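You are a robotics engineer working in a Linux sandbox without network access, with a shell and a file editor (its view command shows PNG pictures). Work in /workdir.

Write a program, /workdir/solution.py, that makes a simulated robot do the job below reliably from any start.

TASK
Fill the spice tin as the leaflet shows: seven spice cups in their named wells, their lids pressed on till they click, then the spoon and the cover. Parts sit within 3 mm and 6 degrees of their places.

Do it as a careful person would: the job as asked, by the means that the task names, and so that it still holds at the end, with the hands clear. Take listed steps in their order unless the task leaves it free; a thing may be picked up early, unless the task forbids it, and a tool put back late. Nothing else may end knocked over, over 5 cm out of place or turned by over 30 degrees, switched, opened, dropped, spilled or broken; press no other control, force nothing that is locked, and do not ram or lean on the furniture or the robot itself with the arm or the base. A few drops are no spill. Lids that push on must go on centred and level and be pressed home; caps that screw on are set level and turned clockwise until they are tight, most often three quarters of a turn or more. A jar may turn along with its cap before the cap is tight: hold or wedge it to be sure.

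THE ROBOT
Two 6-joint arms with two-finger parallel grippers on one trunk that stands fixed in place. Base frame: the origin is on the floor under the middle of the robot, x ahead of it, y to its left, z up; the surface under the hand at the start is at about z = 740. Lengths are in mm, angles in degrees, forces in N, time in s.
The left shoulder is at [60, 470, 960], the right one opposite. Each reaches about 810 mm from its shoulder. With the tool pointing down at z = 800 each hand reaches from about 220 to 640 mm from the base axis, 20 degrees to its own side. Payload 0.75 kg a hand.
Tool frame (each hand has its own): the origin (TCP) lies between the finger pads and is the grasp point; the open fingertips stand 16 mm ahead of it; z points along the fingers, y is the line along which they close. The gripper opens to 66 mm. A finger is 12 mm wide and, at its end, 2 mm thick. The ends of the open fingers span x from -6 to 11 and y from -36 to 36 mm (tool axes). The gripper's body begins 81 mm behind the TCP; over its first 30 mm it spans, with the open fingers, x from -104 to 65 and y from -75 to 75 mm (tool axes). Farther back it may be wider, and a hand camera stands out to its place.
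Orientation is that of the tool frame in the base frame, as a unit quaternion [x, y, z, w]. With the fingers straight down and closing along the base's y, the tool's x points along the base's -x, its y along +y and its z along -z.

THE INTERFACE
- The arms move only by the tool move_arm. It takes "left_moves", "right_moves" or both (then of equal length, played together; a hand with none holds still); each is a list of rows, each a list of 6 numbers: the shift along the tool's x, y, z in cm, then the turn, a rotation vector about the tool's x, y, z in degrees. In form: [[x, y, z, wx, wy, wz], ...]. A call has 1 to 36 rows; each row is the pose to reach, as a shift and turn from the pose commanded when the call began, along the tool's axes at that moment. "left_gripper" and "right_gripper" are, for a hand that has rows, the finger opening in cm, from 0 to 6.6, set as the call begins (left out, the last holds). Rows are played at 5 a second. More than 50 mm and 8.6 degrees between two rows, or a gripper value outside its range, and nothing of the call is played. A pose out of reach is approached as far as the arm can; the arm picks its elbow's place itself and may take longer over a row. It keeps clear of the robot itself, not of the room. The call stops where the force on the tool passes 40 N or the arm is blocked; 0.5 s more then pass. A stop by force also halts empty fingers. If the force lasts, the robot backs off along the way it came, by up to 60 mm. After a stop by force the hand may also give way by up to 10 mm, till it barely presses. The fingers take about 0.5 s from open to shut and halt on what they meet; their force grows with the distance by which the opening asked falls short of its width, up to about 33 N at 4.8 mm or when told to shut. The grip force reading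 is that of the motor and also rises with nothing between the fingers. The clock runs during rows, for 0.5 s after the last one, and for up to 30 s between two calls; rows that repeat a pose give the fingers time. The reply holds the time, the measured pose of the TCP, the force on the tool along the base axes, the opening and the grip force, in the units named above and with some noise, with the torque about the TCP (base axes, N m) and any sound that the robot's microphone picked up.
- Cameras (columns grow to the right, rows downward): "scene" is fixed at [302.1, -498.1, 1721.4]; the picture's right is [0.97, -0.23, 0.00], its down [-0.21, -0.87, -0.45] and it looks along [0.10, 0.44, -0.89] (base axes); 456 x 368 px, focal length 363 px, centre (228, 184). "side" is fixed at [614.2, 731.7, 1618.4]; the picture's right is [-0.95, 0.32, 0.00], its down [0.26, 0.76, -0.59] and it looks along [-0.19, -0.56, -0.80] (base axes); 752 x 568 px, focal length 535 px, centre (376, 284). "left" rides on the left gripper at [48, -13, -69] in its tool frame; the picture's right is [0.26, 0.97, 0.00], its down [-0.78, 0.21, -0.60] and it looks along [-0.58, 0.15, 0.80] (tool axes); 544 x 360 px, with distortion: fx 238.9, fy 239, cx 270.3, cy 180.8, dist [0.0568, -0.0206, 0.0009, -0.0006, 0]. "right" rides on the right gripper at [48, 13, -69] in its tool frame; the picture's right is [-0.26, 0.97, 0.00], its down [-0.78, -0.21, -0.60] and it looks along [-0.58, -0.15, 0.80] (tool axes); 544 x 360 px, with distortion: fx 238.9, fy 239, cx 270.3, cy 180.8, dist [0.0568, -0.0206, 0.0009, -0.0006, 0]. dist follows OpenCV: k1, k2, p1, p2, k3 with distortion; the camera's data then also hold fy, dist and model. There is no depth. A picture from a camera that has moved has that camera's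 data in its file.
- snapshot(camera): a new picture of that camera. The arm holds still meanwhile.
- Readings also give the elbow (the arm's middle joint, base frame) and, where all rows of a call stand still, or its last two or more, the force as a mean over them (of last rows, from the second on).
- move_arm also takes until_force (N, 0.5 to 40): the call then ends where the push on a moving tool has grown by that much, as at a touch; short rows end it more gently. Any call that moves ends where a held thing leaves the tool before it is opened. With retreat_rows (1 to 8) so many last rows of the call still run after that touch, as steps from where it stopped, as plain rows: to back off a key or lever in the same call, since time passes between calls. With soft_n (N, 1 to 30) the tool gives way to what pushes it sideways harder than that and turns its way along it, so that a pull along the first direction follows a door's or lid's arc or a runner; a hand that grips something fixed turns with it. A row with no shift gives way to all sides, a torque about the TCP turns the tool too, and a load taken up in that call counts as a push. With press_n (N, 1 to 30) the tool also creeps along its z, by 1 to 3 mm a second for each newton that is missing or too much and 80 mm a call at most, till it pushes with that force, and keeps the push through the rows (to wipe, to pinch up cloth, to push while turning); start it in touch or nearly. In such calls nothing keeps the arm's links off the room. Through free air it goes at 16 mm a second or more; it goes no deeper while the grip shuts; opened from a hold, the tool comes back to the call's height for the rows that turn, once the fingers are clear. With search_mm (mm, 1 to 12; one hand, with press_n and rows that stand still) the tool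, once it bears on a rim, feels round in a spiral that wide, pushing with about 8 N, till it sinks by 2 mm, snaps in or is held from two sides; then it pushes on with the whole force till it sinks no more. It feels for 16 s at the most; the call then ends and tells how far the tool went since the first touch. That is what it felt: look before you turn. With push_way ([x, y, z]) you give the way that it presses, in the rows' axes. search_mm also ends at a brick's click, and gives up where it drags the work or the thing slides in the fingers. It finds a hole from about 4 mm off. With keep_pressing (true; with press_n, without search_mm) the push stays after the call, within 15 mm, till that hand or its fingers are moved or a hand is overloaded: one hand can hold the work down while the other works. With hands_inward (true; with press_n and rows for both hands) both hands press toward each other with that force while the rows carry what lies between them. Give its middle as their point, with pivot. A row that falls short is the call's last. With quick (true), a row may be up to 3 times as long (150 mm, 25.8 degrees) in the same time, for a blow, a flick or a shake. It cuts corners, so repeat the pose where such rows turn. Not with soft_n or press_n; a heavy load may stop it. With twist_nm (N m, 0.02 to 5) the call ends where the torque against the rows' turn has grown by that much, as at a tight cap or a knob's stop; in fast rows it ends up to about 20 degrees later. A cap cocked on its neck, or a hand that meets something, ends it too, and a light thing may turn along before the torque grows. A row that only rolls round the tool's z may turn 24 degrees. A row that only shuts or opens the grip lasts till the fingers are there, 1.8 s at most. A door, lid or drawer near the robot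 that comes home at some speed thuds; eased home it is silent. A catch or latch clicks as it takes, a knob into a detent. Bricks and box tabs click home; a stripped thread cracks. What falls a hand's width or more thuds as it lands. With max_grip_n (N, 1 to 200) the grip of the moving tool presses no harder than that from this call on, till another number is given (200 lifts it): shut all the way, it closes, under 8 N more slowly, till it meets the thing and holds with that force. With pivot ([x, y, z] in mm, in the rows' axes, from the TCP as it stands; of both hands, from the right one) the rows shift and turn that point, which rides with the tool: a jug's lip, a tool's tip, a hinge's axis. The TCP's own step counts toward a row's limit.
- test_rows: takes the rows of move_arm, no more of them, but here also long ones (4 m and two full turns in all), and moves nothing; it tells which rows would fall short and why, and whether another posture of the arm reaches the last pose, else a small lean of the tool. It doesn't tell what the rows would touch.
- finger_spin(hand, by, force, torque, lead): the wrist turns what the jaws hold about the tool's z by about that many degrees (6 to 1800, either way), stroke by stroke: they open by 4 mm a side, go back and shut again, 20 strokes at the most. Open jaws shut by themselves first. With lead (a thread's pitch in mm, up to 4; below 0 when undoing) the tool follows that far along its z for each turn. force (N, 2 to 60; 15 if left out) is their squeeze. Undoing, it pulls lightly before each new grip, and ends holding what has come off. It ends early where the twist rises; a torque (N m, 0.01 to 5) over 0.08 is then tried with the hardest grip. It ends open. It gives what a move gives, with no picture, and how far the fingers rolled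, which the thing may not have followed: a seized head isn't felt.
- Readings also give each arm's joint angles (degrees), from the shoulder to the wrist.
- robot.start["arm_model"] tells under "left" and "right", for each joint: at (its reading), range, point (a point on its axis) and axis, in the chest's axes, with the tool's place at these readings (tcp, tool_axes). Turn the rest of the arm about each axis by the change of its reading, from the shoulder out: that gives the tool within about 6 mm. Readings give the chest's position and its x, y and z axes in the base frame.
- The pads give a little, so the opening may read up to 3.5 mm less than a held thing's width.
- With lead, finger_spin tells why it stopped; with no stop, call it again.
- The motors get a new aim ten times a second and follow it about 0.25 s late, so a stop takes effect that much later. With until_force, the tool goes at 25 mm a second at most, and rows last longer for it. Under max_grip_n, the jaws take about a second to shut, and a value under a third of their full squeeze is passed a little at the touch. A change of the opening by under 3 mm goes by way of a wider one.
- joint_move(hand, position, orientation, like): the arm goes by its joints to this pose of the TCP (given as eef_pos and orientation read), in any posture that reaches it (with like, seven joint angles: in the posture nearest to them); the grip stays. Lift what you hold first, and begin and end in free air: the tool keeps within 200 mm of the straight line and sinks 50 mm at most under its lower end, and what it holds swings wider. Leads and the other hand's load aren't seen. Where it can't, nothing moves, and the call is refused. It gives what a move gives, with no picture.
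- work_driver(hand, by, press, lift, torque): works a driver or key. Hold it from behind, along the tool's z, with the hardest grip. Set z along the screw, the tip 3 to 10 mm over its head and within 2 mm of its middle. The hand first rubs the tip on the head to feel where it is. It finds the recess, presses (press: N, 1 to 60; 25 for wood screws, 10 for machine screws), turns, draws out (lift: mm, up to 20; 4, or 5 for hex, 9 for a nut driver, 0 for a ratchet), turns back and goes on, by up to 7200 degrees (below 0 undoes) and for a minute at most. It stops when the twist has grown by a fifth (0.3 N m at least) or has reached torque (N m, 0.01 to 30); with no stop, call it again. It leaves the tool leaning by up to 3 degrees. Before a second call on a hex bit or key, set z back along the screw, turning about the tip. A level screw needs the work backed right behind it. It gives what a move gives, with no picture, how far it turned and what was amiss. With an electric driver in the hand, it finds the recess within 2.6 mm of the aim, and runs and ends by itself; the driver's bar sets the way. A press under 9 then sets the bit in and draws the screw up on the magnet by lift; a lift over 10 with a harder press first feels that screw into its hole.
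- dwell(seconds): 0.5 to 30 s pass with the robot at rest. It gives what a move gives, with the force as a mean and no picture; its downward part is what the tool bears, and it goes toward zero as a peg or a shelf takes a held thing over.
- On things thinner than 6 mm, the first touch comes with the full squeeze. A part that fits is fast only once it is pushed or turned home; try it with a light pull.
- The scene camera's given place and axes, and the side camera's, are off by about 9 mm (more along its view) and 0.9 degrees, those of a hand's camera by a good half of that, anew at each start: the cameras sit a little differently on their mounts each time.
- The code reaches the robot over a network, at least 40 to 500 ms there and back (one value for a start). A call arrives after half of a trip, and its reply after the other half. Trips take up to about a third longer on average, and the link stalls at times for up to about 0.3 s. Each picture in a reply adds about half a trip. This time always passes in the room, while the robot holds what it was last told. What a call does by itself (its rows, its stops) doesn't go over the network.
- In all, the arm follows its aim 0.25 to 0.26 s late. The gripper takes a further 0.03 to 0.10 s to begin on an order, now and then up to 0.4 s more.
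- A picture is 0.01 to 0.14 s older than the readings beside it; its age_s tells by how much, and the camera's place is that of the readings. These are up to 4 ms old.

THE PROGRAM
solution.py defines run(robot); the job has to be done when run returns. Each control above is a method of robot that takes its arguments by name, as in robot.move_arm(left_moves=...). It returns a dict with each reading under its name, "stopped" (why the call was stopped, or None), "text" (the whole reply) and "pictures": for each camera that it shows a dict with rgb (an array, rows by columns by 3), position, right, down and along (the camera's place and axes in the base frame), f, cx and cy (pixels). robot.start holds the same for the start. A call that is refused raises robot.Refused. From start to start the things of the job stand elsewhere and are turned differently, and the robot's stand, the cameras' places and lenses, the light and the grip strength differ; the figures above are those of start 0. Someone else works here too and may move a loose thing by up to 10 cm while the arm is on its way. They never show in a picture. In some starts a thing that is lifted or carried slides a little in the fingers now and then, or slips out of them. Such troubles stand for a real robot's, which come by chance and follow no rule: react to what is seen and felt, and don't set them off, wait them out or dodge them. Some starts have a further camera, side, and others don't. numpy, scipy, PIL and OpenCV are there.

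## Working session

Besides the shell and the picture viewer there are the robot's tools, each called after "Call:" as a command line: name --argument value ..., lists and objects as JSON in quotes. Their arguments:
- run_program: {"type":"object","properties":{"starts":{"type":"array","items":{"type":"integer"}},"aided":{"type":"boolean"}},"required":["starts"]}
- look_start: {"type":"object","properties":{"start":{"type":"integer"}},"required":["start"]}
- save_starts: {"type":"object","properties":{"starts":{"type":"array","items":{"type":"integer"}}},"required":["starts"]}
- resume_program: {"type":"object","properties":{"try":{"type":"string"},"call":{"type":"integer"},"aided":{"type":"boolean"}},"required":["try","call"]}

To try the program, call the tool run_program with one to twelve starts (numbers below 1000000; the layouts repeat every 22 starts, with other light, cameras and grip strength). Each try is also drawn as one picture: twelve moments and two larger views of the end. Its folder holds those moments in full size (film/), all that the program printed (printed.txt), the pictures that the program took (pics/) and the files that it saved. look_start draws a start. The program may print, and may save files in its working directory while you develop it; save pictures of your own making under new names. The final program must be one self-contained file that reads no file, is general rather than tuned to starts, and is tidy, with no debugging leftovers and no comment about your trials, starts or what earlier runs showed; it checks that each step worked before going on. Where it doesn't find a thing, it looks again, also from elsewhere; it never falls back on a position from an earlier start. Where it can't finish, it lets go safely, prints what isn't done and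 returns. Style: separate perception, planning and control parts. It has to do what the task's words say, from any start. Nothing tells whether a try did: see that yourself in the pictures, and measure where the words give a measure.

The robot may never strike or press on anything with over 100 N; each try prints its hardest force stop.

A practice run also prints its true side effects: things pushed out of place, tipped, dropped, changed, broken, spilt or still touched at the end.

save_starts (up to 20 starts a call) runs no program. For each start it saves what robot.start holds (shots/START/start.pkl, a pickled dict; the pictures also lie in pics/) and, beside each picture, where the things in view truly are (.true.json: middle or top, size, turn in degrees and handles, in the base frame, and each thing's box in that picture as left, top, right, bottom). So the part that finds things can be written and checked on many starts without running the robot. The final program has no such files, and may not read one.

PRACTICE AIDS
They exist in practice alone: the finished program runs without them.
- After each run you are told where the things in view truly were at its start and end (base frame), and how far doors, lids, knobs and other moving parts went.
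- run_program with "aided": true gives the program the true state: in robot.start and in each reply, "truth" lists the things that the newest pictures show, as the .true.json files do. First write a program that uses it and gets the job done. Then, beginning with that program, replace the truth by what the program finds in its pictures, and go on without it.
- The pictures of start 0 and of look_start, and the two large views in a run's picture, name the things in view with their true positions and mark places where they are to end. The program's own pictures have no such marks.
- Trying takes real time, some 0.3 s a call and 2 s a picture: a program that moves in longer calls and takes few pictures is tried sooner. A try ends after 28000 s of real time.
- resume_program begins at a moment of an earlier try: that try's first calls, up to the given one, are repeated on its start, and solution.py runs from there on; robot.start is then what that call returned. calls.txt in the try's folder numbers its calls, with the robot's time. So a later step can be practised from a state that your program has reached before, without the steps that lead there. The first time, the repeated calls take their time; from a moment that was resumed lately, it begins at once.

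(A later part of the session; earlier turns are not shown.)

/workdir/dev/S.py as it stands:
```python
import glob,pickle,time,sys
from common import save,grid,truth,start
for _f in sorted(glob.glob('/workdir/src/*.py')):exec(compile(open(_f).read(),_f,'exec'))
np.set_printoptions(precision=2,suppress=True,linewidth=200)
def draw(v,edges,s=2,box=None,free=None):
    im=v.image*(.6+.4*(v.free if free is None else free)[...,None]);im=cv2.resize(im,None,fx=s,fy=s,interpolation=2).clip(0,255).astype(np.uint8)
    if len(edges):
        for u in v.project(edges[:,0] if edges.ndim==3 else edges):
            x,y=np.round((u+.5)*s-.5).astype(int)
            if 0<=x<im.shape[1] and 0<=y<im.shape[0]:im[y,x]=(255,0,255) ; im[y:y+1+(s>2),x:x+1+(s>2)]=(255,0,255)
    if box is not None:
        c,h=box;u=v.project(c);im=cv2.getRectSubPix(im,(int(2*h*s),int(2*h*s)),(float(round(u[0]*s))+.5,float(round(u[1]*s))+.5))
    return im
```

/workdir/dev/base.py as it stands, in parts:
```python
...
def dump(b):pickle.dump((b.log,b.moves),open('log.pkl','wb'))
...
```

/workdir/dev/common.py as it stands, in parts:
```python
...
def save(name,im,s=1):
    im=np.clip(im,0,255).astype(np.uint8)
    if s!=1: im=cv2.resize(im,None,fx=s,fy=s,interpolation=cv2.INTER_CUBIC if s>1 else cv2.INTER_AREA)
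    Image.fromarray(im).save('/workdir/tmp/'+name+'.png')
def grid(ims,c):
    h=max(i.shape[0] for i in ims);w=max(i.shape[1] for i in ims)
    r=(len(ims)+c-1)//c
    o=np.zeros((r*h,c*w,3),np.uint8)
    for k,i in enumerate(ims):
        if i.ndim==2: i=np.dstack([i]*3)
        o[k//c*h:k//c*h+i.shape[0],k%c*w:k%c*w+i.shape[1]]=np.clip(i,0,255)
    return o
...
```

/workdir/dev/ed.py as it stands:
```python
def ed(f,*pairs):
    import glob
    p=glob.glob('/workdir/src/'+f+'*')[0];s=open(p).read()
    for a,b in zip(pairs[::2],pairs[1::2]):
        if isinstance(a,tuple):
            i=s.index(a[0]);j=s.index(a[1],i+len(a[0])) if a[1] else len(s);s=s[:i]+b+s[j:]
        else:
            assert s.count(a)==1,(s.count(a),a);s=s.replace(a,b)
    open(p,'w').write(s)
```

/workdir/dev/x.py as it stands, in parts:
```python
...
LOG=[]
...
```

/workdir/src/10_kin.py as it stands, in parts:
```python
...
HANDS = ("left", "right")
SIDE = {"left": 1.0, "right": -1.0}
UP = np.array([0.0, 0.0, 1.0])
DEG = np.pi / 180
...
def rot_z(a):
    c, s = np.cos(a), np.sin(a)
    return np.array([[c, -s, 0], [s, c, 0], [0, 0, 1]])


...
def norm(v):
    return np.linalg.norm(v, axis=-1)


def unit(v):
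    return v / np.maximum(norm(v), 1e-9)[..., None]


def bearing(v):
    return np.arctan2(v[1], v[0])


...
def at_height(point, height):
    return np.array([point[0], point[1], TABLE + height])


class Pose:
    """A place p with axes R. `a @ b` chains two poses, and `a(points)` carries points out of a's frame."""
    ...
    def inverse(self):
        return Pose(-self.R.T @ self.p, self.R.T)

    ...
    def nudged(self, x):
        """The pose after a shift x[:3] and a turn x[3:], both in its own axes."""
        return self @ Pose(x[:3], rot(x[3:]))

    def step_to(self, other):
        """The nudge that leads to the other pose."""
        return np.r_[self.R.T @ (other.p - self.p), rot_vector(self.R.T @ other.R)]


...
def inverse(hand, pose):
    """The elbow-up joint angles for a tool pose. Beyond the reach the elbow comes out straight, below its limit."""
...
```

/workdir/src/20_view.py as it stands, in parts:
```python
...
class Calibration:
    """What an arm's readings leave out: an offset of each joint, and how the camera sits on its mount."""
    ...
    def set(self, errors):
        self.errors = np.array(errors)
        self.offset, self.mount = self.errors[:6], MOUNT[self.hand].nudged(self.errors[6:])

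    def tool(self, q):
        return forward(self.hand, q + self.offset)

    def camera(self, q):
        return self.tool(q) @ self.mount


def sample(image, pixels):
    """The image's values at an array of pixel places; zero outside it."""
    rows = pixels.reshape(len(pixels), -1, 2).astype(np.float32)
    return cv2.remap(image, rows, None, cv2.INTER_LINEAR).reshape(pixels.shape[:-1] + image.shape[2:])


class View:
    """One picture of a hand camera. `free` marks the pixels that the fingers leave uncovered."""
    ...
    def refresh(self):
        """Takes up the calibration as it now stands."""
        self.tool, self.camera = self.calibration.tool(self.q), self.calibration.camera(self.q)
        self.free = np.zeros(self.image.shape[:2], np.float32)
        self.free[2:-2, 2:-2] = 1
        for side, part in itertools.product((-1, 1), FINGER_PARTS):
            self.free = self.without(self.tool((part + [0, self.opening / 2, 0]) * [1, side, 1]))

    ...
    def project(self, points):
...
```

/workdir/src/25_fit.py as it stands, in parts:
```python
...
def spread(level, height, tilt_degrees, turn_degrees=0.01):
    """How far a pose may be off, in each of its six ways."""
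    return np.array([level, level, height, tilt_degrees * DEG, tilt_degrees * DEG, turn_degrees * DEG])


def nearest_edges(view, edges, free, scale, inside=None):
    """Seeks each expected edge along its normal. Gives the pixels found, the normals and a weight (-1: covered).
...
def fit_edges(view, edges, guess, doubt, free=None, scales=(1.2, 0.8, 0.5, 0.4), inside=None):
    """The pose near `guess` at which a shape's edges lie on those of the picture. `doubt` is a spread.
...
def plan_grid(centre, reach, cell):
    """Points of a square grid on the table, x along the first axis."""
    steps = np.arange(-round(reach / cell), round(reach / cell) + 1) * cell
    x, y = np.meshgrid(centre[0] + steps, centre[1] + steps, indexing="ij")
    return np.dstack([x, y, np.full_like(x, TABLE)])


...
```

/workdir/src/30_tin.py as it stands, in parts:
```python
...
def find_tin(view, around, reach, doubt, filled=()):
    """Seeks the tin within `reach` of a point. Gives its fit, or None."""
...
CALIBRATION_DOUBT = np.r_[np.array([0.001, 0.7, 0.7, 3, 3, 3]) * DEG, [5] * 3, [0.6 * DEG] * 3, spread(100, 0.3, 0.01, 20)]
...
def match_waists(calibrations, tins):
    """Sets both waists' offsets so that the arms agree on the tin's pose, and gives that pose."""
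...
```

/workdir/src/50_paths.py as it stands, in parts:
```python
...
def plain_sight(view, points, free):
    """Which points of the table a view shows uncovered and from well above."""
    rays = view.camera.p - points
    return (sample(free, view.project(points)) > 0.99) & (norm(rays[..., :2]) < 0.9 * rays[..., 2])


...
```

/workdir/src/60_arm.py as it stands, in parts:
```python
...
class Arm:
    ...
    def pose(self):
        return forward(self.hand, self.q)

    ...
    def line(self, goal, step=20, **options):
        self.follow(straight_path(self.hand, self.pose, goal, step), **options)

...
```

Call:
run_program --starts '[0,2,5,8,10,11,15,31]' --aided true

```text
start 0: the program ran to its end; ended at 151 s after 83 calls; force stops 0; side effects: none; picture: runs/012_start0/film.png
truly, at the start (base frame, mm): spice tin middle [560.0, 84.0, 760.0], turned -90.0 degrees; garam masala cup middle [573.0, 494.0, 761.0], turned 113.0 degrees; turmeric cup middle [476.0, 548.0, 761.0], turned -6.0 degrees; chilli cup middle [351.0, 309.0, 761.0], turned 8.0 degrees; cardamom cup middle [754.0, 382.0, 761.0], turned -99.0 degrees; mustard cup middle [422.0, 469.0, 761.0], turned -3.0 degrees; coriander cup middle [608.0, 280.0, 761.0], turned -20.0 degrees; mace cup middle [513.0, 387.0, 761.0], turned 93.0 degrees; spice spoon middle [438.0, -70.0, 774.0], turned -90.0 degrees; tin cover middle [550.0, -210.0, 787.0], turned -90.0 degrees; cup lid middle [354.0, 202.0, 751.0], turned 163.0 degrees; cup lid middle [331.0, 451.0, 751.0], turned -104.0 degrees; cup lid middle [363.0, 28.0, 751.0], turned -63.0 degrees; cup lid middle [365.0, -68.0, 751.0], turned -81.0 degrees; cup lid middle [351.0, -223.0, 751.0], turned -105.0 degrees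; cup lid middle [304.0, -372.0, 751.0], turned 114.0 degrees
truly, at the end (base frame, mm): spice tin middle [560.0, 84.0, 760.0], turned -90.0 degrees; garam masala cup middle [573.0, 494.0, 761.0], turned 113.0 degrees; turmeric cup middle [476.0, 548.0, 761.0], turned -6.0 degrees; chilli cup middle [351.0, 309.0, 761.0], turned 8.0 degrees; cardamom cup middle [754.0, 382.0, 761.0], turned -99.0 degrees; mustard cup middle [422.0, 469.0, 761.0], turned -3.0 degrees; coriander cup middle [608.0, 280.0, 761.0], turned -20.0 degrees; mace cup middle [513.0, 387.0, 761.0], turned 93.0 degrees; spice spoon middle [438.0, -70.0, 774.0], turned -90.0 degrees; tin cover middle [550.0, -210.0, 787.0], turned -90.0 degrees; cup lid middle [354.0, 202.0, 751.0], turned 163.0 degrees; cup lid middle [331.0, 451.0, 751.0], turned -104.0 degrees; cup lid middle [363.0, 28.0, 751.0], turned -63.0 degrees; cup lid middle [365.0, -68.0, 751.0], turned -81.0 degrees; cup lid middle [351.0, -223.0, 751.0], turned -105.0 degrees; cup lid middle [304.0, -372.0, 751.0], turned 114.0 degrees
right 8 8 [-0.    0.18 -0.19 -2.68  0.75 -1.4  -0.52  2.86 -3.31  0.16  0.16  0.06]
left 7 8 [ 0.   -0.12 -0.09  1.77 -1.49  0.12 -1.53 -1.86 -6.34  0.46  0.24  0.2 ]
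[562.13  79.63 740.03] -90.70350156481786 [np.float64(0.0884418124476901), np.float64(0.37633849603169467)]

start 2: the program ran to its end; ended at 165 s after 83 calls; force stops 0; side effects: none; picture: runs/012_start2/film.png
truly, at the start (base frame, mm): spice tin middle [556.0, 8.0, 760.0], turned 91.0 degrees; garam masala cup middle [751.0, 461.0, 761.0], turned 133.0 degrees; turmeric cup middle [412.0, 377.0, 761.0], turned 20.0 degrees; chilli cup middle [343.0, 265.0, 761.0], turned -7.0 degrees; cardamom cup middle [479.0, 487.0, 761.0], turned -72.0 degrees; mustard cup middle [392.0, 523.0, 761.0], turned 80.0 degrees; coriander cup middle [702.0, 353.0, 761.0], turned -172.0 degrees; mace cup middle [302.0, 380.0, 761.0], turned 145.0 degrees; spice spoon middle [399.0, -149.0, 774.0], turned -84.0 degrees; tin cover middle [583.0, -338.0, 787.0], turned -3.0 degrees; cup lid middle [296.0, 118.0, 751.0], turned -175.0 degrees; cup lid middle [314.0, 41.0, 751.0], turned 179.0 degrees; cup lid middle [383.0, 154.0, 751.0], turned 162.0 degrees; cup lid middle [341.0, -42.0, 751.0], turned -51.0 degrees; cup lid middle [370.0, -269.0, 751.0], turned -80.0 degrees; cup lid middle [373.0, -356.0, 751.0], turned -110.0 degrees
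truly, at the end (base frame, mm): spice tin middle [556.0, 8.0, 760.0], turned 91.0 degrees; garam masala cup middle [751.0, 461.0, 761.0], turned 133.0 degrees; turmeric cup middle [412.0, 377.0, 761.0], turned 20.0 degrees; chilli cup middle [343.0, 265.0, 761.0], turned -7.0 degrees; cardamom cup middle [479.0, 487.0, 761.0], turned -72.0 degrees; mustard cup middle [392.0, 523.0, 761.0], turned 80.0 degrees; coriander cup middle [702.0, 353.0, 761.0], turned -172.0 degrees; mace cup middle [302.0, 380.0, 761.0], turned 145.0 degrees; spice spoon middle [399.0, -149.0, 774.0], turned -84.0 degrees; tin cover middle [583.0, -338.0, 787.0], turned -3.0 degrees; cup lid middle [296.0, 118.0, 751.0], turned -175.0 degrees; cup lid middle [314.0, 41.0, 751.0], turned 179.0 degrees; cup lid middle [383.0, 154.0, 751.0], turned 162.0 degrees; cup lid middle [341.0, -42.0, 751.0], turned -51.0 degrees; cup lid middle [370.0, -269.0, 751.0], turned -80.0 degrees; cup lid middle [373.0, -356.0, 751.0], turned -110.0 degrees
right 8 8 [-0.    0.03  0.32 -2.07  0.55  0.26 -0.67  1.07  1.21  0.15 -0.12 -0.06]
left 8 8 [-0.   -0.11  0.13  1.83 -2.39  6.53  0.01 -1.86  0.34  0.05  0.52  0.14]
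[558.14   0.17 740.1 ] 90.10100297362992 [np.float64(-0.01420633770816555), np.float64(-0.21927875538664132)]

start 5: the program ran to its end; ended at 155 s after 83 calls; force stops 0; side effects: none; picture: runs/012_start5/film.png
truly, at the start (base frame, mm): spice tin middle [571.0, 12.0, 760.0], turned -178.0 degrees; garam masala cup middle [707.0, 450.0, 761.0], turned -18.0 degrees; turmeric cup middle [397.0, 486.0, 761.0], turned 107.0 degrees; chilli cup middle [397.0, 114.0, 761.0], turned 178.0 degrees; cardamom cup middle [617.0, 447.0, 761.0], turned 26.0 degrees; mustard cup middle [416.0, 275.0, 761.0], turned 8.0 degrees; coriander cup middle [309.0, 230.0, 761.0], turned -151.0 degrees; mace cup middle [504.0, 380.0, 761.0], turned -48.0 degrees; spice spoon middle [433.0, -193.0, 774.0], turned -92.0 degrees; tin cover middle [604.0, -309.0, 787.0], turned -88.0 degrees; cup lid middle [406.0, 372.0, 751.0], turned 59.0 degrees; cup lid middle [380.0, 2.0, 751.0], turned 81.0 degrees; cup lid middle [355.0, -89.0, 751.0], turned -15.0 degrees; cup lid middle [315.0, -187.0, 751.0], turned -23.0 degrees; cup lid middle [324.0, -470.0, 751.0], turned 124.0 degrees; cup lid middle [367.0, -362.0, 751.0], turned -141.0 degrees
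truly, at the end (base frame, mm): spice tin middle [571.0, 12.0, 760.0], turned -178.0 degrees; garam masala cup middle [707.0, 450.0, 761.0], turned -18.0 degrees; turmeric cup middle [397.0, 486.0, 761.0], turned 107.0 degrees; chilli cup middle [397.0, 114.0, 761.0], turned 178.0 degrees; cardamom cup middle [617.0, 447.0, 761.0], turned 26.0 degrees; mustard cup middle [416.0, 275.0, 761.0], turned 8.0 degrees; coriander cup middle [309.0, 230.0, 761.0], turned -151.0 degrees; mace cup middle [504.0, 380.0, 761.0], turned -48.0 degrees; spice spoon middle [433.0, -193.0, 774.0], turned -92.0 degrees; tin cover middle [604.0, -309.0, 787.0], turned -88.0 degrees; cup lid middle [406.0, 372.0, 751.0], turned 59.0 degrees; cup lid middle [380.0, 2.0, 751.0], turned 81.0 degrees; cup lid middle [355.0, -89.0, 751.0], turned -15.0 degrees; cup lid middle [315.0, -187.0, 751.0], turned -23.0 degrees; cup lid middle [324.0, -470.0, 751.0], turned 124.0 degrees; cup lid middle [367.0, -362.0, 751.0], turned -141.0 degrees
right 8 8 [-0.    0.05 -0.49  3.54  1.26 -1.98  0.29 -5.19 -7.03  0.33 -0.75 -0.65]
left 8 8 [ 0.   -0.03  0.22 -0.86 -1.46 -0.65 -0.32 -1.65  6.8   0.08 -0.02  0.02]
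[573.33  10.7  740.02] -178.0218693561035 [np.float64(-0.3358461483446264), np.float64(-1.4204966306759685)]

start 8: the program ran to its end; ended at 147 s after 83 calls; force stops 0; side effects: none; picture: runs/012_start8/film.png
truly, at the start (base frame, mm): spice tin middle [579.0, 106.0, 760.0], turned -92.0 degrees; garam masala cup middle [687.0, 379.0, 761.0], turned -156.0 degrees; turmeric cup middle [436.0, 328.0, 761.0], turned -107.0 degrees; chilli cup middle [641.0, 292.0, 761.0], turned -11.0 degrees; cardamom cup middle [588.0, 609.0, 761.0], turned 115.0 degrees; mustard cup middle [374.0, 518.0, 761.0], turned 34.0 degrees; coriander cup middle [325.0, 322.0, 761.0], turned -53.0 degrees; mace cup middle [482.0, 435.0, 761.0], turned -138.0 degrees; spice spoon middle [438.0, -79.0, 774.0], turned -74.0 degrees; tin cover middle [571.0, -323.0, 787.0], turned -68.0 degrees; cup lid middle [327.0, 217.0, 751.0], turned -79.0 degrees; cup lid middle [353.0, 99.0, 751.0], turned -51.0 degrees; cup lid middle [348.0, -35.0, 751.0], turned -79.0 degrees; cup lid middle [543.0, -68.0, 751.0], turned -56.0 degrees; cup lid middle [339.0, -245.0, 751.0], turned -72.0 degrees; cup lid middle [358.0, -341.0, 751.0], turned 158.0 degrees
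truly, at the end (base frame, mm): spice tin middle [579.0, 106.0, 760.0], turned -92.0 degrees; garam masala cup middle [687.0, 379.0, 761.0], turned -156.0 degrees; turmeric cup middle [436.0, 328.0, 761.0], turned -107.0 degrees; chilli cup middle [641.0, 292.0, 761.0], turned -11.0 degrees; cardamom cup middle [588.0, 609.0, 761.0], turned 115.0 degrees; mustard cup middle [374.0, 518.0, 761.0], turned 34.0 degrees; coriander cup middle [325.0, 322.0, 761.0], turned -53.0 degrees; mace cup middle [482.0, 435.0, 761.0], turned -138.0 degrees; spice spoon middle [438.0, -79.0, 774.0], turned -74.0 degrees; tin cover middle [571.0, -323.0, 787.0], turned -68.0 degrees; cup lid middle [327.0, 217.0, 751.0], turned -79.0 degrees; cup lid middle [353.0, 99.0, 751.0], turned -51.0 degrees; cup lid middle [348.0, -35.0, 751.0], turned -79.0 degrees; cup lid middle [543.0, -68.0, 751.0], turned -56.0 degrees; cup lid middle [339.0, -245.0, 751.0], turned -72.0 degrees; cup lid middle [358.0, -341.0, 751.0], turned 158.0 degrees
right 8 8 [ 0.    0.17 -0.19 -0.87  1.04 -1.07  1.13 -2.87 -2.76 -0.01  0.02 -0.06]
left 8 8 [ 0.    0.37 -0.49  0.31 -1.77  0.33  1.91  1.12 -4.6   0.18  0.07  0.  ]
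[583.16  99.02 740.18] -92.2269674354772 [np.float64(-0.5694832788093134), np.float64(-0.5046535749122878)]

start 10: the program ran to its end; ended at 164 s after 81 calls; force stops 0; side effects: none; picture: runs/012_start10/film.png
truly, at the start (base frame, mm): spice tin middle [500.0, -36.0, 760.0], turned 177.0 degrees; garam masala cup middle [274.0, 458.0, 761.0], turned 82.0 degrees; turmeric cup middle [443.0, 447.0, 761.0], turned 20.0 degrees; chilli cup middle [311.0, 156.0, 761.0], turned -6.0 degrees; cardamom cup middle [709.0, 337.0, 761.0], turned -97.0 degrees; mustard cup middle [244.0, 296.0, 761.0], turned 107.0 degrees; coriander cup middle [493.0, 166.0, 761.0], turned -61.0 degrees; mace cup middle [352.0, 363.0, 761.0], turned 42.0 degrees; spice spoon middle [405.0, -203.0, 774.0], turned -97.0 degrees; tin cover middle [526.0, -427.0, 787.0], turned 17.0 degrees; cup lid middle [324.0, -266.0, 751.0], turned -130.0 degrees; cup lid middle [251.0, 23.0, 751.0], turned 169.0 degrees; cup lid middle [294.0, -128.0, 751.0], turned 85.0 degrees; cup lid middle [324.0, -357.0, 751.0], turned 26.0 degrees; cup lid middle [232.0, -288.0, 751.0], turned 158.0 degrees; cup lid middle [228.0, -398.0, 751.0], turned -60.0 degrees
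truly, at the end (base frame, mm): spice tin middle [500.0, -36.0, 760.0], turned 177.0 degrees; garam masala cup middle [274.0, 458.0, 761.0], turned 82.0 degrees; turmeric cup middle [443.0, 447.0, 761.0], turned 20.0 degrees; chilli cup middle [311.0, 156.0, 761.0], turned -6.0 degrees; cardamom cup middle [709.0, 337.0, 761.0], turned -97.0 degrees; mustard cup middle [244.0, 296.0, 761.0], turned 107.0 degrees; coriander cup middle [493.0, 166.0, 761.0], turned -61.0 degrees; mace cup middle [352.0, 363.0, 761.0], turned 42.0 degrees; spice spoon middle [405.0, -203.0, 774.0], turned -97.0 degrees; tin cover middle [526.0, -427.0, 787.0], turned 17.0 degrees; cup lid middle [324.0, -266.0, 751.0], turned -130.0 degrees; cup lid middle [251.0, 23.0, 751.0], turned 169.0 degrees; cup lid middle [294.0, -128.0, 751.0], turned 85.0 degrees; cup lid middle [324.0, -357.0, 751.0], turned 26.0 degrees; cup lid middle [232.0, -288.0, 751.0], turned 158.0 degrees; cup lid middle [228.0, -398.0, 751.0], turned -60.0 degrees
right 7 7 [ 0.    0.21 -0.07 -2.68  0.24 -0.56  0.32  0.62 -2.99 -0.04  0.33  0.21]
left 7 8 [ 0.    0.22  0.07 -4.33 -1.7  -1.37  2.77  0.73  2.2   0.67  0.42  0.33]
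[500.74 -38.48 740.11] 176.4200909962242 [np.float64(-1.903660157764013), np.float64(0.607265360885867)]

start 11: the program ran to its end; ended at 165 s after 83 calls; force stops 0; side effects: none; picture: runs/012_start11/film.png
truly, at the start (base frame, mm): spice tin middle [480.0, 159.0, 760.0], turned 91.0 degrees; garam masala cup middle [445.0, 575.0, 761.0], turned -109.0 degrees; turmeric cup middle [662.0, 514.0, 761.0], turned -116.0 degrees; chilli cup middle [392.0, 456.0, 761.0], turned -142.0 degrees; cardamom cup middle [553.0, 555.0, 761.0], turned 91.0 degrees; mustard cup middle [553.0, 331.0, 761.0], turned 88.0 degrees; coriander cup middle [384.0, 340.0, 761.0], turned 54.0 degrees; mace cup middle [295.0, 440.0, 761.0], turned -165.0 degrees; spice spoon middle [460.0, -15.0, 774.0], turned -112.0 degrees; tin cover middle [511.0, -187.0, 787.0], turned 95.0 degrees; cup lid middle [316.0, 222.0, 751.0], turned 87.0 degrees; cup lid middle [305.0, 138.0, 751.0], turned -82.0 degrees; cup lid middle [315.0, 57.0, 751.0], turned -76.0 degrees; cup lid middle [300.0, -25.0, 751.0], turned -84.0 degrees; cup lid middle [330.0, -142.0, 751.0], turned -93.0 degrees; cup lid middle [331.0, -252.0, 751.0], turned 26.0 degrees
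truly, at the end (base frame, mm): spice tin middle [480.0, 159.0, 760.0], turned 91.0 degrees; garam masala cup middle [445.0, 575.0, 761.0], turned -109.0 degrees; turmeric cup middle [662.0, 514.0, 761.0], turned -116.0 degrees; chilli cup middle [392.0, 456.0, 761.0], turned -142.0 degrees; cardamom cup middle [553.0, 555.0, 761.0], turned 91.0 degrees; mustard cup middle [553.0, 331.0, 761.0], turned 88.0 degrees; coriander cup middle [384.0, 340.0, 761.0], turned 54.0 degrees; mace cup middle [295.0, 440.0, 761.0], turned -165.0 degrees; spice spoon middle [460.0, -15.0, 774.0], turned -112.0 degrees; tin cover middle [511.0, -187.0, 787.0], turned 95.0 degrees; cup lid middle [359.0, 273.0, 751.0], turned 88.0 degrees; cup lid middle [305.0, 138.0, 751.0], turned -82.0 degrees; cup lid middle [315.0, 57.0, 751.0], turned -76.0 degrees; cup lid middle [300.0, -25.0, 751.0], turned -84.0 degrees; cup lid middle [330.0, -142.0, 751.0], turned -93.0 degrees; cup lid middle [331.0, -252.0, 751.0], turned 26.0 degrees
right 8 8 [ 0.    0.04  0.06 -2.68  1.36 -0.06 -0.29 -0.56 -5.74 -0.17 -0.04 -0.03]
left 8 8 [-0.    0.38 -0.33 -2.55  1.16 -4.15 -5.97 -2.09 -1.1  -0.26  0.09  0.33]
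[474.73 157.92 740.08] 90.33106176214217 [np.float64(-1.1688137470115398), np.float64(0.7136754530636168)]

start 15: the program ran to its end; ended at 144 s after 83 calls; force stops 0; side effects: none; picture: runs/012_start15/film.png
truly, at the start (base frame, mm): spice tin middle [513.0, -5.0, 760.0], turned -95.0 degrees; garam masala cup middle [329.0, 39.0, 761.0], turned 82.0 degrees; turmeric cup middle [440.0, 366.0, 761.0], turned 106.0 degrees; chilli cup middle [581.0, 192.0, 761.0], turned -174.0 degrees; cardamom cup middle [431.0, 504.0, 761.0], turned 85.0 degrees; mustard cup middle [376.0, 189.0, 761.0], turned -81.0 degrees; coriander cup middle [654.0, 403.0, 761.0], turned 15.0 degrees; mace cup middle [331.0, 307.0, 761.0], turned 46.0 degrees; spice spoon middle [384.0, -171.0, 774.0], turned -95.0 degrees; tin cover middle [598.0, -423.0, 787.0], turned -79.0 degrees; cup lid middle [286.0, 138.0, 751.0], turned -88.0 degrees; cup lid middle [298.0, -39.0, 751.0], turned 96.0 degrees; cup lid middle [583.0, -178.0, 751.0], turned -178.0 degrees; cup lid middle [291.0, -200.0, 751.0], turned -78.0 degrees; cup lid middle [336.0, -279.0, 751.0], turned 179.0 degrees; cup lid middle [334.0, -406.0, 751.0], turned 156.0 degrees
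truly, at the end (base frame, mm): spice tin middle [513.0, -5.0, 760.0], turned -95.0 degrees; garam masala cup middle [329.0, 39.0, 761.0], turned 82.0 degrees; turmeric cup middle [440.0, 366.0, 761.0], turned 106.0 degrees; chilli cup middle [581.0, 192.0, 761.0], turned -174.0 degrees; cardamom cup middle [431.0, 504.0, 761.0], turned 85.0 degrees; mustard cup middle [376.0, 189.0, 761.0], turned -81.0 degrees; coriander cup middle [654.0, 403.0, 761.0], turned 15.0 degrees; mace cup middle [331.0, 307.0, 761.0], turned 46.0 degrees; spice spoon middle [384.0, -171.0, 774.0], turned -95.0 degrees; tin cover middle [598.0, -423.0, 787.0], turned -79.0 degrees; cup lid middle [286.0, 138.0, 751.0], turned -88.0 degrees; cup lid middle [298.0, -39.0, 751.0], turned 96.0 degrees; cup lid middle [583.0, -178.0, 751.0], turned -178.0 degrees; cup lid middle [291.0, -200.0, 751.0], turned -78.0 degrees; cup lid middle [336.0, -279.0, 751.0], turned 179.0 degrees; cup lid middle [334.0, -406.0, 751.0], turned 156.0 degrees
right 7 8 [ 0.   -0.01  0.08 -0.84  0.14 -1.12  2.48 -0.16  3.38 -0.58 -0.15 -0.2 ]
left 8 8 [ 0.   -0.01  0.04  0.14  0.1  -0.49  3.    1.33  0.5  -0.27 -0.33 -0.26]
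[511.38  -6.11 740.16] -95.25279061879024 [np.float64(-0.03389365086216087), np.float64(0.1990850105370576)]

start 31: the program ran to its end; ended at 149 s after 83 calls; force stops 0; side effects: none; picture: runs/012_start31/film.png
truly, at the start (base frame, mm): spice tin middle [608.0, 149.0, 760.0], turned -87.0 degrees; garam masala cup middle [408.0, 272.0, 761.0], turned -105.0 degrees; turmeric cup middle [515.0, 648.0, 761.0], turned -120.0 degrees; chilli cup middle [442.0, 352.0, 761.0], turned -106.0 degrees; cardamom cup middle [750.0, 434.0, 761.0], turned -8.0 degrees; mustard cup middle [398.0, 549.0, 761.0], turned -123.0 degrees; coriander cup middle [677.0, 347.0, 761.0], turned 107.0 degrees; mace cup middle [487.0, 514.0, 761.0], turned 165.0 degrees; spice spoon middle [488.0, -20.0, 774.0], turned -90.0 degrees; tin cover middle [623.0, -181.0, 787.0], turned -83.0 degrees; cup lid middle [660.0, 513.0, 751.0], turned 152.0 degrees; cup lid middle [408.0, 134.0, 751.0], turned 161.0 degrees; cup lid middle [409.0, 35.0, 751.0], turned -101.0 degrees; cup lid middle [414.0, -45.0, 751.0], turned -85.0 degrees; cup lid middle [415.0, -147.0, 751.0], turned -108.0 degrees; cup lid middle [411.0, -241.0, 751.0], turned -126.0 degrees
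truly, at the end (base frame, mm): spice tin middle [608.0, 149.0, 760.0], turned -87.0 degrees; garam masala cup middle [408.0, 272.0, 761.0], turned -105.0 degrees; turmeric cup middle [515.0, 648.0, 761.0], turned -120.0 degrees; chilli cup middle [442.0, 352.0, 761.0], turned -106.0 degrees; cardamom cup middle [750.0, 434.0, 761.0], turned -8.0 degrees; mustard cup middle [398.0, 549.0, 761.0], turned -123.0 degrees; coriander cup middle [677.0, 347.0, 761.0], turned 107.0 degrees; mace cup middle [487.0, 514.0, 761.0], turned 165.0 degrees; spice spoon middle [488.0, -20.0, 774.0], turned -90.0 degrees; tin cover middle [623.0, -181.0, 787.0], turned -83.0 degrees; cup lid middle [660.0, 513.0, 751.0], turned 152.0 degrees; cup lid middle [408.0, 134.0, 751.0], turned 161.0 degrees; cup lid middle [409.0, 35.0, 751.0], turned -101.0 degrees; cup lid middle [414.0, -45.0, 751.0], turned -85.0 degrees; cup lid middle [415.0, -147.0, 751.0], turned -108.0 degrees; cup lid middle [411.0, -241.0, 751.0], turned -126.0 degrees
right 8 8 [-0.   -0.07 -0.82  3.49  2.39 -0.46  5.98 -5.41 -9.81  0.07 -0.21 -0.26]
left 8 8 [-0.    0.04 -0.3   4.42 -0.9  -2.13  0.52 -1.06  0.18  0.44 -0.02  0.08]
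[611.3  144.22 740.23] -87.67642590380689 [np.float64(1.1351524920807394), np.float64(-1.8105590497290425)]
```

```bash
cd /workdir
cd dev && cat >> S.py <<'E'
def data(pat='012_*'):
    for f in sorted(glob.glob('/workdir/runs/%s/log.pkl'%pat),key=lambda f:int(f.split('start')[1].split('/')[0])):
        L,T,E,tin=pickle.load(open(f,'rb'));C={h:Calibration(h,E[h]) for h in HANDS};V=[]
        for l in L:v=View(l['pic'],C[l['hand']],l['opening']);v.tag=l['tag'];v.truth=l['truth'];v.hand=l['hand'];V.append(v)
        yield int(f.split('start')[1].split('/')[0]),V,T,Pose(*tin)
E
cat > t4.py <<'E'
from S import *
ims=[];tips=[]
for n,V,T,tin in data():
    g=plan_grid([500,50],750,3.)[110:390];A=[]
    for v in V:
        if v.tag in('seek','calib','survey'):
            px=v.project(g);r=v.camera.p-g;ok=(sample(v.free,px)>.99)&(norm(r[...,:2])<1.3*r[...,2]);A.append(np.where(ok[...,None],sample(v.image,px),np.nan))
    import warnings;warnings.simplefilter('ignore')
    im=np.nan_to_num(np.nanmedian(A,0))[::-1,::-1].astype(np.uint8).copy();gg=g[::-1,::-1]
    for x in (100,200,300):im[np.argmin(abs(gg[:,0,0]-x)),::6]=(255,0,0)
    im[np.argmin(abs(gg[:,0,0]-tin.p[0]-150)),abs(gg[0,:,1]-tin.p[1])<250]=(255,0,255);cv2.putText(im,str(n),(5,20),0,.7,(255,255,0),2);ims.append(im)
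    for h in HANDS:
        v=[v for v in V if v.hand==h and v.tag=='close'][0];o=[]
        for s in (-1,1):
            P=v.tool(np.array([[8.8,s*(v.opening/2+.2),14.9]]));o.append(draw(v,P,4,(P[0],12),free=v.free*0+1))
        tips.append(np.hstack(o))
save('a',grid(ims,3));save('b',grid(tips,8))
E
python t4.py
```

```text
(no output)
```

View /workdir/tmp/a.png

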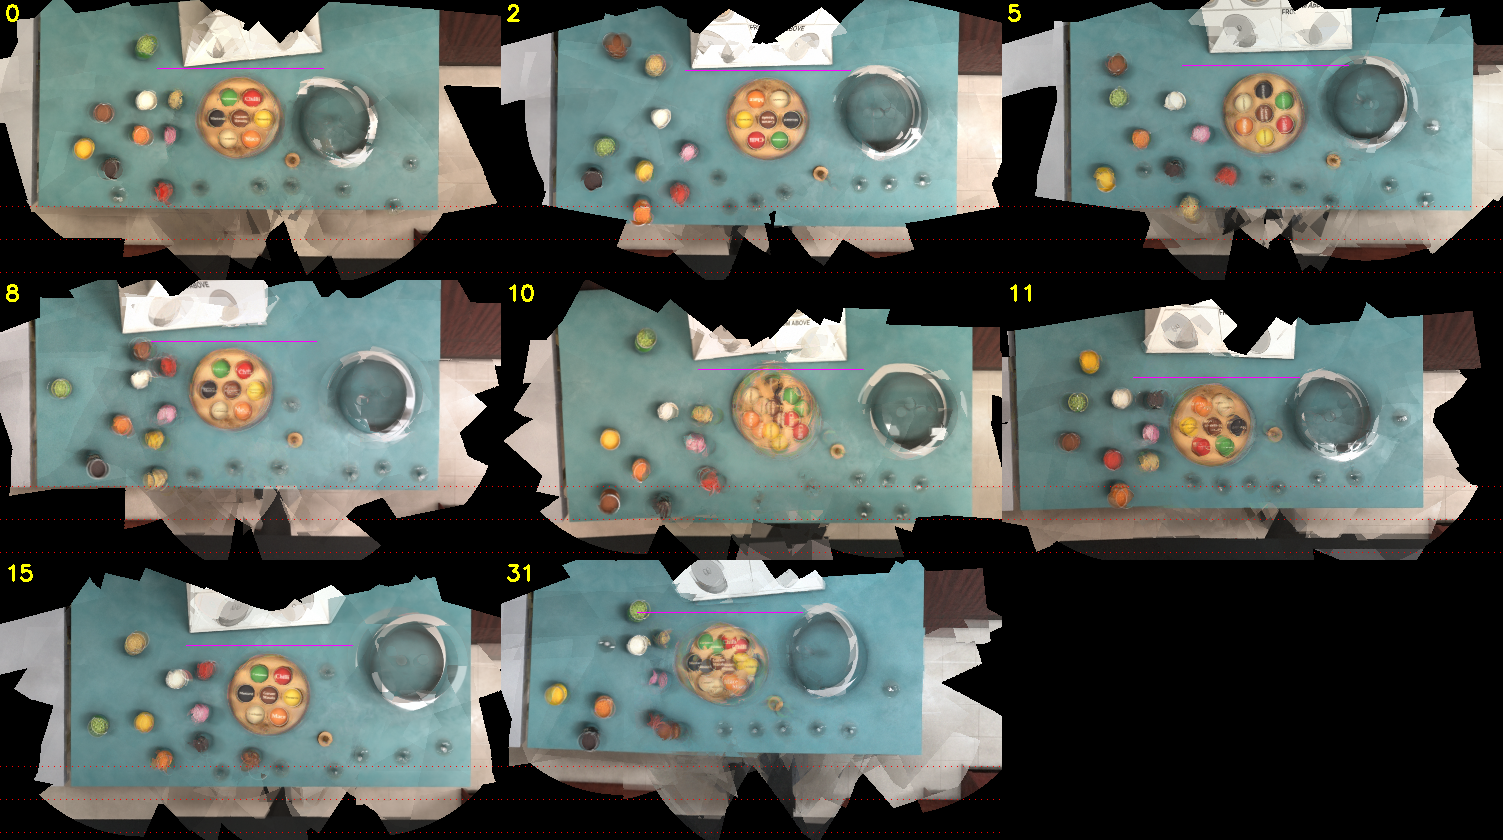

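View /workdir/tmp/b.png

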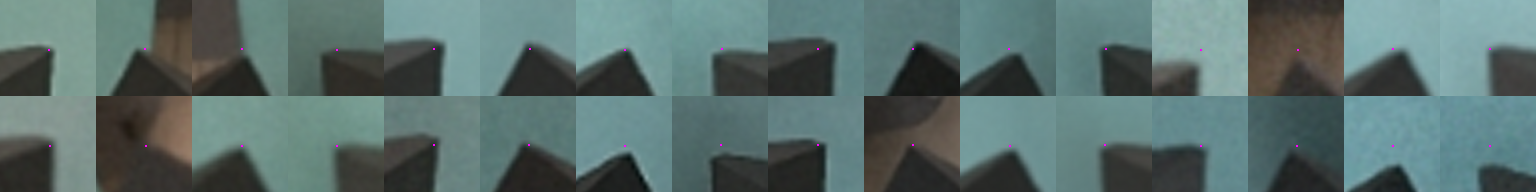

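```bash
cd /workdir/dev && python - <<'E'
from ed import ed
ed('30','np.eye(12)[0] * angle)','np.eye(12)[0] * -SIDE[hand] * angle)')
import pickle,glob
for f in glob.glob('../runs/012_*/log.pkl'):
    d=pickle.load(open(f,'rb'));d[2]['left'][0]*=-1;pickle.dump(d,open(f,'wb'))
E
cat > t5.py <<'E'
from S import *
DD=list(data())
# platform edge: x-z accumulation of edge strength along y
xs=np.arange(60,260,2.);zs=np.arange(650,900,2.);A=np.zeros((len(xs),len(zs)));W=A+1e-9
for n,V,T,tin in DD:
    for v in V:
        g=cv2.GaussianBlur(v.image.mean(2),(0,0),1.)
        P=np.stack(np.meshgrid(xs,np.clip(v.camera.p[1],-400,400)+np.arange(-100,101,40.),zs,indexing='ij'),-1);a=v.project(P+[3,0,3]);b=v.project(P-[3,0,3]);a=v.project(P+[3,0,-2]);b=v.project(P-[3,0,-2])
        m=sample(v.free,a)*sample(v.free,b);A+=(np.clip(np.log((sample(g,a)+9)/(sample(g,b)+9)),-.5,.5)*m).sum(1);W+=m.sum(1)
B=abs(A)/(W+50);pk=np.argwhere(B==maximum_filter(B,15));print(sorted([(round(A[i,j]/W[i,j],2).item(),xs[i].item(),zs[j].item()) for i,j in pk],key=lambda t:-abs(t[0]))[:4])
M=[]
for n,V,T,tin in DD:
    for h in HANDS:
        U=[v for v in V if v.hand==h and v.tag in('seek','calib')];m=copy.copy(U[0]);m.image=np.mean([v.image for v in U],0);M.append(m)
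def edges(x,w):
    o=[]
    for a,b in (([x[0],x[1],12],[x[2],x[3],-20]),([x[4],x[5],8],[x[6],x[7],-25])):
        P=np.linspace(a,b,25)+[0,w/2,0];E=np.stack([P,P+unit(P[1]-P[0])*.1],1);o+=[E,E*[1,-1,1]]
    return np.vstack(o)
x=np.array([9.5,2.8,17,15.5,-1,0,-9,0])
for sc in (4,3,2,2):
    O=[nearest_edges(m,m.tool(edges(x,m.opening)),m.free*0+1,sc) for m in M]
    r=least_squares(lambda x:np.concatenate([np.sum((m.project(m.tool(edges(x,m.opening)[:,0]))-p)*a,1)*(w>.3) for m,(p,a,w) in zip(M,O)]),x,loss='soft_l1');x=r.x;print(x,np.std(r.fun))
ims=[]
for m in M:
    f=fit_edges(m,edges(x,m.opening),m.tool,spread(2,2,.5,.5),m.free*0+1,(4,2,1,.5));print(round(f.support,2),m.tool.step_to(f.pose)/np.repeat([1,DEG],3),end=';');ims.append(draw(m,f.pose(edges(x,m.opening)),1,free=m.free*0+1)[80:300])
save('a',grid(ims[:6],3))
E
python t5.py
```

```text
[(-0.46, 176.0, 834.0), (0.24, 174.0, 770.0), (-0.22, 246.0, 898.0), (0.11, 246.0, 850.0)]
[  8.9    3.43  15.25  17.87  -3.08  -0.08 -14.6    2.9 ] 2.0443394203470655
[  8.86   3.49  15.16  17.92  -3.4    0.15 -15.35   3.45] 2.096242908150022
[  8.97   3.16  14.9   18.72  -3.41   0.16 -15.35   3.46] 2.021262835852245
[  8.98   3.13  14.85  18.88  -3.42   0.16 -15.34   3.45] 2.028304581188818
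1.0 [-0.09 -0.3   0.21  0.03  0.13  0.05];1.0 [-0.68 -0.5   1.    0.08 -0.02 -0.46];1.0 [ 0.73  0.19  0.43  0.06 -0.05 -0.03];1.0 [-0.15 -0.23  0.25 -0.17  0.02  0.37];1.0 [ 0.88  0.82  0.57  0.19 -0.07 -0.05];1.0 [-0.44  0.43  0.16  0.17  0.26 -0.45];1.0 [-0.28  0.   -2.09  0.21  0.25 -0.55];1.0 [-0.12  0.61 -0.07  0.01  0.03  0.08];1.0 [ 0.73 -0.1  -0.35  0.03 -0.08  0.13];1.0 [ 0.42  0.12 -1.04 -0.05 -0.04  0.25];1.0 [ 0.53 -0.27  0.15  0.04  0.01  0.24];1.0 [-0.99 -0.44  0.24 -0.06  0.12  0.29];1.0 [0.25 0.19 0.15 0.11 0.03 0.13];1.0 [ 0.01  0.16 -0.43 -0.03  0.04 -0.11];1.0 [-0.21 -0.01 -0.3   0.06  0.14  0.09];1.0 [-2.28 -0.57 -0.49  0.02  0.41  0.15];
```

View /workdir/tmp/a.png

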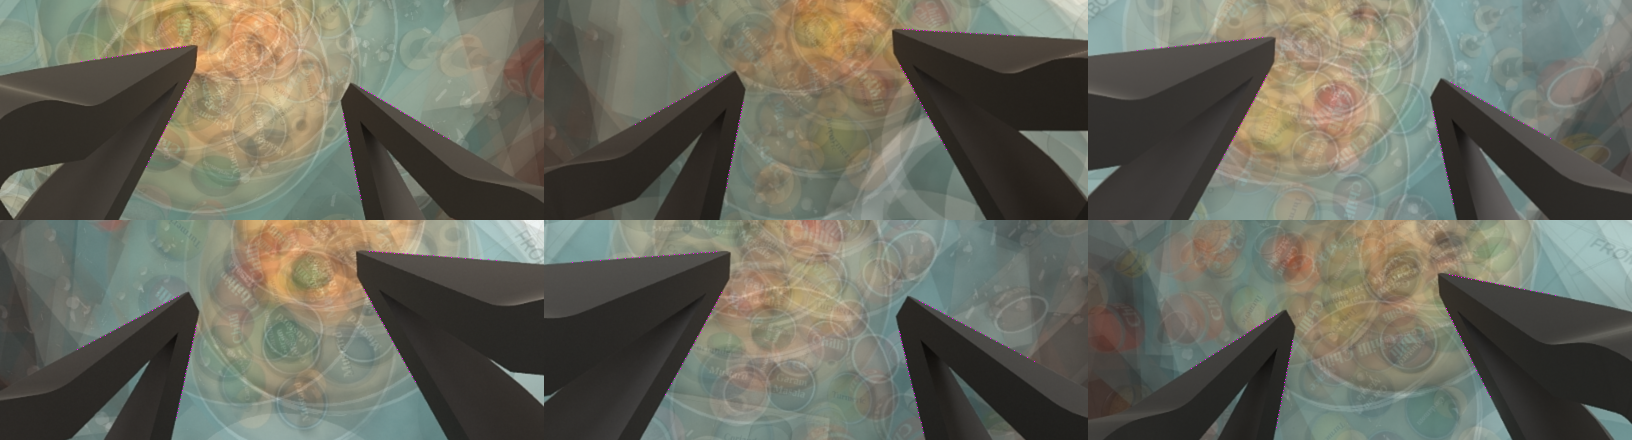

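```bash
cd /workdir
cd dev && python - <<'E'
from ed import ed
ed('15','''def hand_points(''','''def finger_edges(opening):
    """The four straight edges that outline the open fingers in the hand's camera."""
    lines = [np.linspace(*ends, 26) + [0, opening / 2, 0]
             for ends in (([9.0, 3.1, 12], [14.85, 18.9, -20]), ([-3.4, 0.15, 8], [-15.35, 3.45, -25]))]
    return np.vstack([np.stack([line[:-1], line[1:]], axis=1) * [1, side, 1] for line in lines for side in (-1, 1)])


def hand_points(''','0.385','0.41')
ed('30',('CALIBRATION_DOUBT =','def match_waists'),'''CALIBRATION_DOUBT = np.r_[np.array([0.001, 0.5, 0.5, 3, 3, 3]) * DEG, [5] * 3, [0.5 * DEG] * 3]
POSTURE_NOISE = spread(0.25, 0.25, 0.06, 0.06)


def whitener(fit):
    """The matrix that scales a miss of the fitted pose to units of its uncertainty."""
    return np.linalg.cholesky(np.linalg.inv(np.linalg.inv(fit.information) + np.diag(POSTURE_NOISE ** 2))).T


def fit_fingers(views):
    """Finds the tool by its fingers, which alone stay sharp in the mean of several views."""
    mean = copy.copy(views[-1])
    mean.image = np.mean([view.image for view in views], axis=0)
    mean.refresh()
    return mean, fit_edges(mean, finger_edges(mean.opening), mean.tool, spread(3, 3, 0.7, 0.7),
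                           free=np.ones_like(mean.free), scales=(5, 2.5, 1, 0.5))


def calibrate(calibration, sightings):
    """Finds the errors that make all (view, fit) pairs show one level tin on the table, and the fingers in place.

    Gives the tin's pose and how many of the pairs agree with it. The waist's offset can't be told and stays zero.
    """
    shown = [(view.q, view.camera.inverse() @ fit.pose, whitener(fit)) for view, fit in sightings]
    last = sightings[-1][1].pose
    guess = Pose(at_height(last.p, 0), rot_z(bearing(last.R[:, 0])))
    doubt = np.r_[CALIBRATION_DOUBT, spread(100, 0.3, 0.01, 20)]

    def misses(x, fingers):
        trial, tin = Calibration(calibration.hand, (x * doubt)[:12]), guess.nudged((x * doubt)[12:])
        return np.concatenate([weight @ tin.step_to(trial.camera(q) @ pose) for q, pose, weight in shown]
                              + [weight @ Pose().step_to(trial.mount @ pose) for pose, weight in fingers] + [x])

    def solve(x, loss, fingers=()):
        result = least_squares(misses, x, loss=loss, f_scale=2.5, x_scale="jac", max_nfev=50, args=(fingers,))
        calibration.set((result.x * doubt)[:12])
        return result

    best = solve(solve(np.zeros(18), "soft_l1").x, "cauchy")
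    mean, fit = fit_fingers([view for view, _ in sightings])
    if fit.support > 0.8:
        best = solve(best.x, "cauchy", [(mean.camera.inverse() @ fit.pose, whitener(fit))])
    return guess.nudged((best.x * doubt)[12:]), int(np.sum(norm(best.fun[:6 * len(shown)].reshape(-1, 6)) < 8))


''')
ed('50','CALIBRATION_DOUBT[:12]','CALIBRATION_DOUBT')
E
cat > recal.py <<'E'
from S import *
for f in sorted(glob.glob('../runs/012_*/log.pkl')):
    L,T,E,tin=pickle.load(open(f,'rb'));C={h:Calibration(h) for h in HANDS};tins={}
    for h in HANDS:
        V=[View(l['pic'],C[h],l['opening']) for l in L if l['hand']==h and l['tag'] in('seek','calib')];S=[(v,find_tin(v,tin[0],100,spread(30,20,5,10))) for v in V]
        tins[h],k=calibrate(C[h],[s for s in S if s[1]]);m,ff=fit_fingers(V);print(k,m.tool.step_to(ff.pose)[:3],C[h].errors[1:3]/DEG,end=' ')
    t=match_waists(C,tins);print(t.p-T[0]['centre']);pickle.dump((L,T,{h:C[h].errors for h in HANDS},(t.p,t.R)),open(f,'wb'))
E
python recal.py; cat > t6.py <<'E'
from S import *
ims=[];rng=np.random.default_rng(0)
for n,V,T,tin in data():
    o=[]
    for v in V:
        for t in v.truth:
            if t['name']=='cup lid':
                p=at_height(t['centre'],22);g=plan_grid(p,36,.75)+UP*22;px=v.project(g)
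                if sample(v.free,px).mean()>.9 and plain_sight(v,p[None],v.free)[0]:o.append((norm(v.camera.p-p),sample(v.image,px)))
    o.sort(key=lambda a:a[0]);ims+=[o[int(i)][1] for i in np.linspace(0,len(o)-1,16)]
save('a',grid(ims,16))
E
python t6.py
```

```text
7 [ 0.   -0.13 -0.  ] [-0.1  -0.09] 8 [-0.11 -0.05  0.18] [ 0.25 -0.2 ] [  1.98  -4.35 -19.97]
7 [ 0.35 -0.07 -0.08] [0.18 0.09] 7 [ 0.19  0.19 -0.37] [ 0.12 -0.01] [  0.8   -2.49 -19.96]
7 [ 0.37 -0.23 -0.02] [ 0.39 -0.35] 8 [-0.18  0.01  0.1 ] [0.1  0.04] [ -5.16  -0.6  -19.99]
8 [0.16 0.11 0.03] [-0.01  0.04] 7 [-0.03  0.1  -0.18] [-0.03  0.08] [ -1.52  -1.   -19.85]
8 [0.44 0.12 0.14] [-0.11  0.14] 8 [-0.01 -0.02  0.03] [0.06 0.3 ] [  2.    -7.56 -19.91]
8 [-0.08 -0.02 -0.13] [ 0.02 -0.3 ] 8 [-0.44  0.03 -0.01] [ 0.03 -0.91] [  4.14  -3.62 -19.76]
8 [0.53 0.34 0.2 ] [-0.01  0.18] 8 [-0.08  0.06  0.04] [ 0.06 -0.49] [  2.28  -1.35 -19.98]
7 [-0.08 -0.26 -0.7 ] [ 0.22 -0.42] 8 [-0.01  0.12 -0.04] [ 0.16 -0.17] [  4.54  -7.51 -19.77]
```

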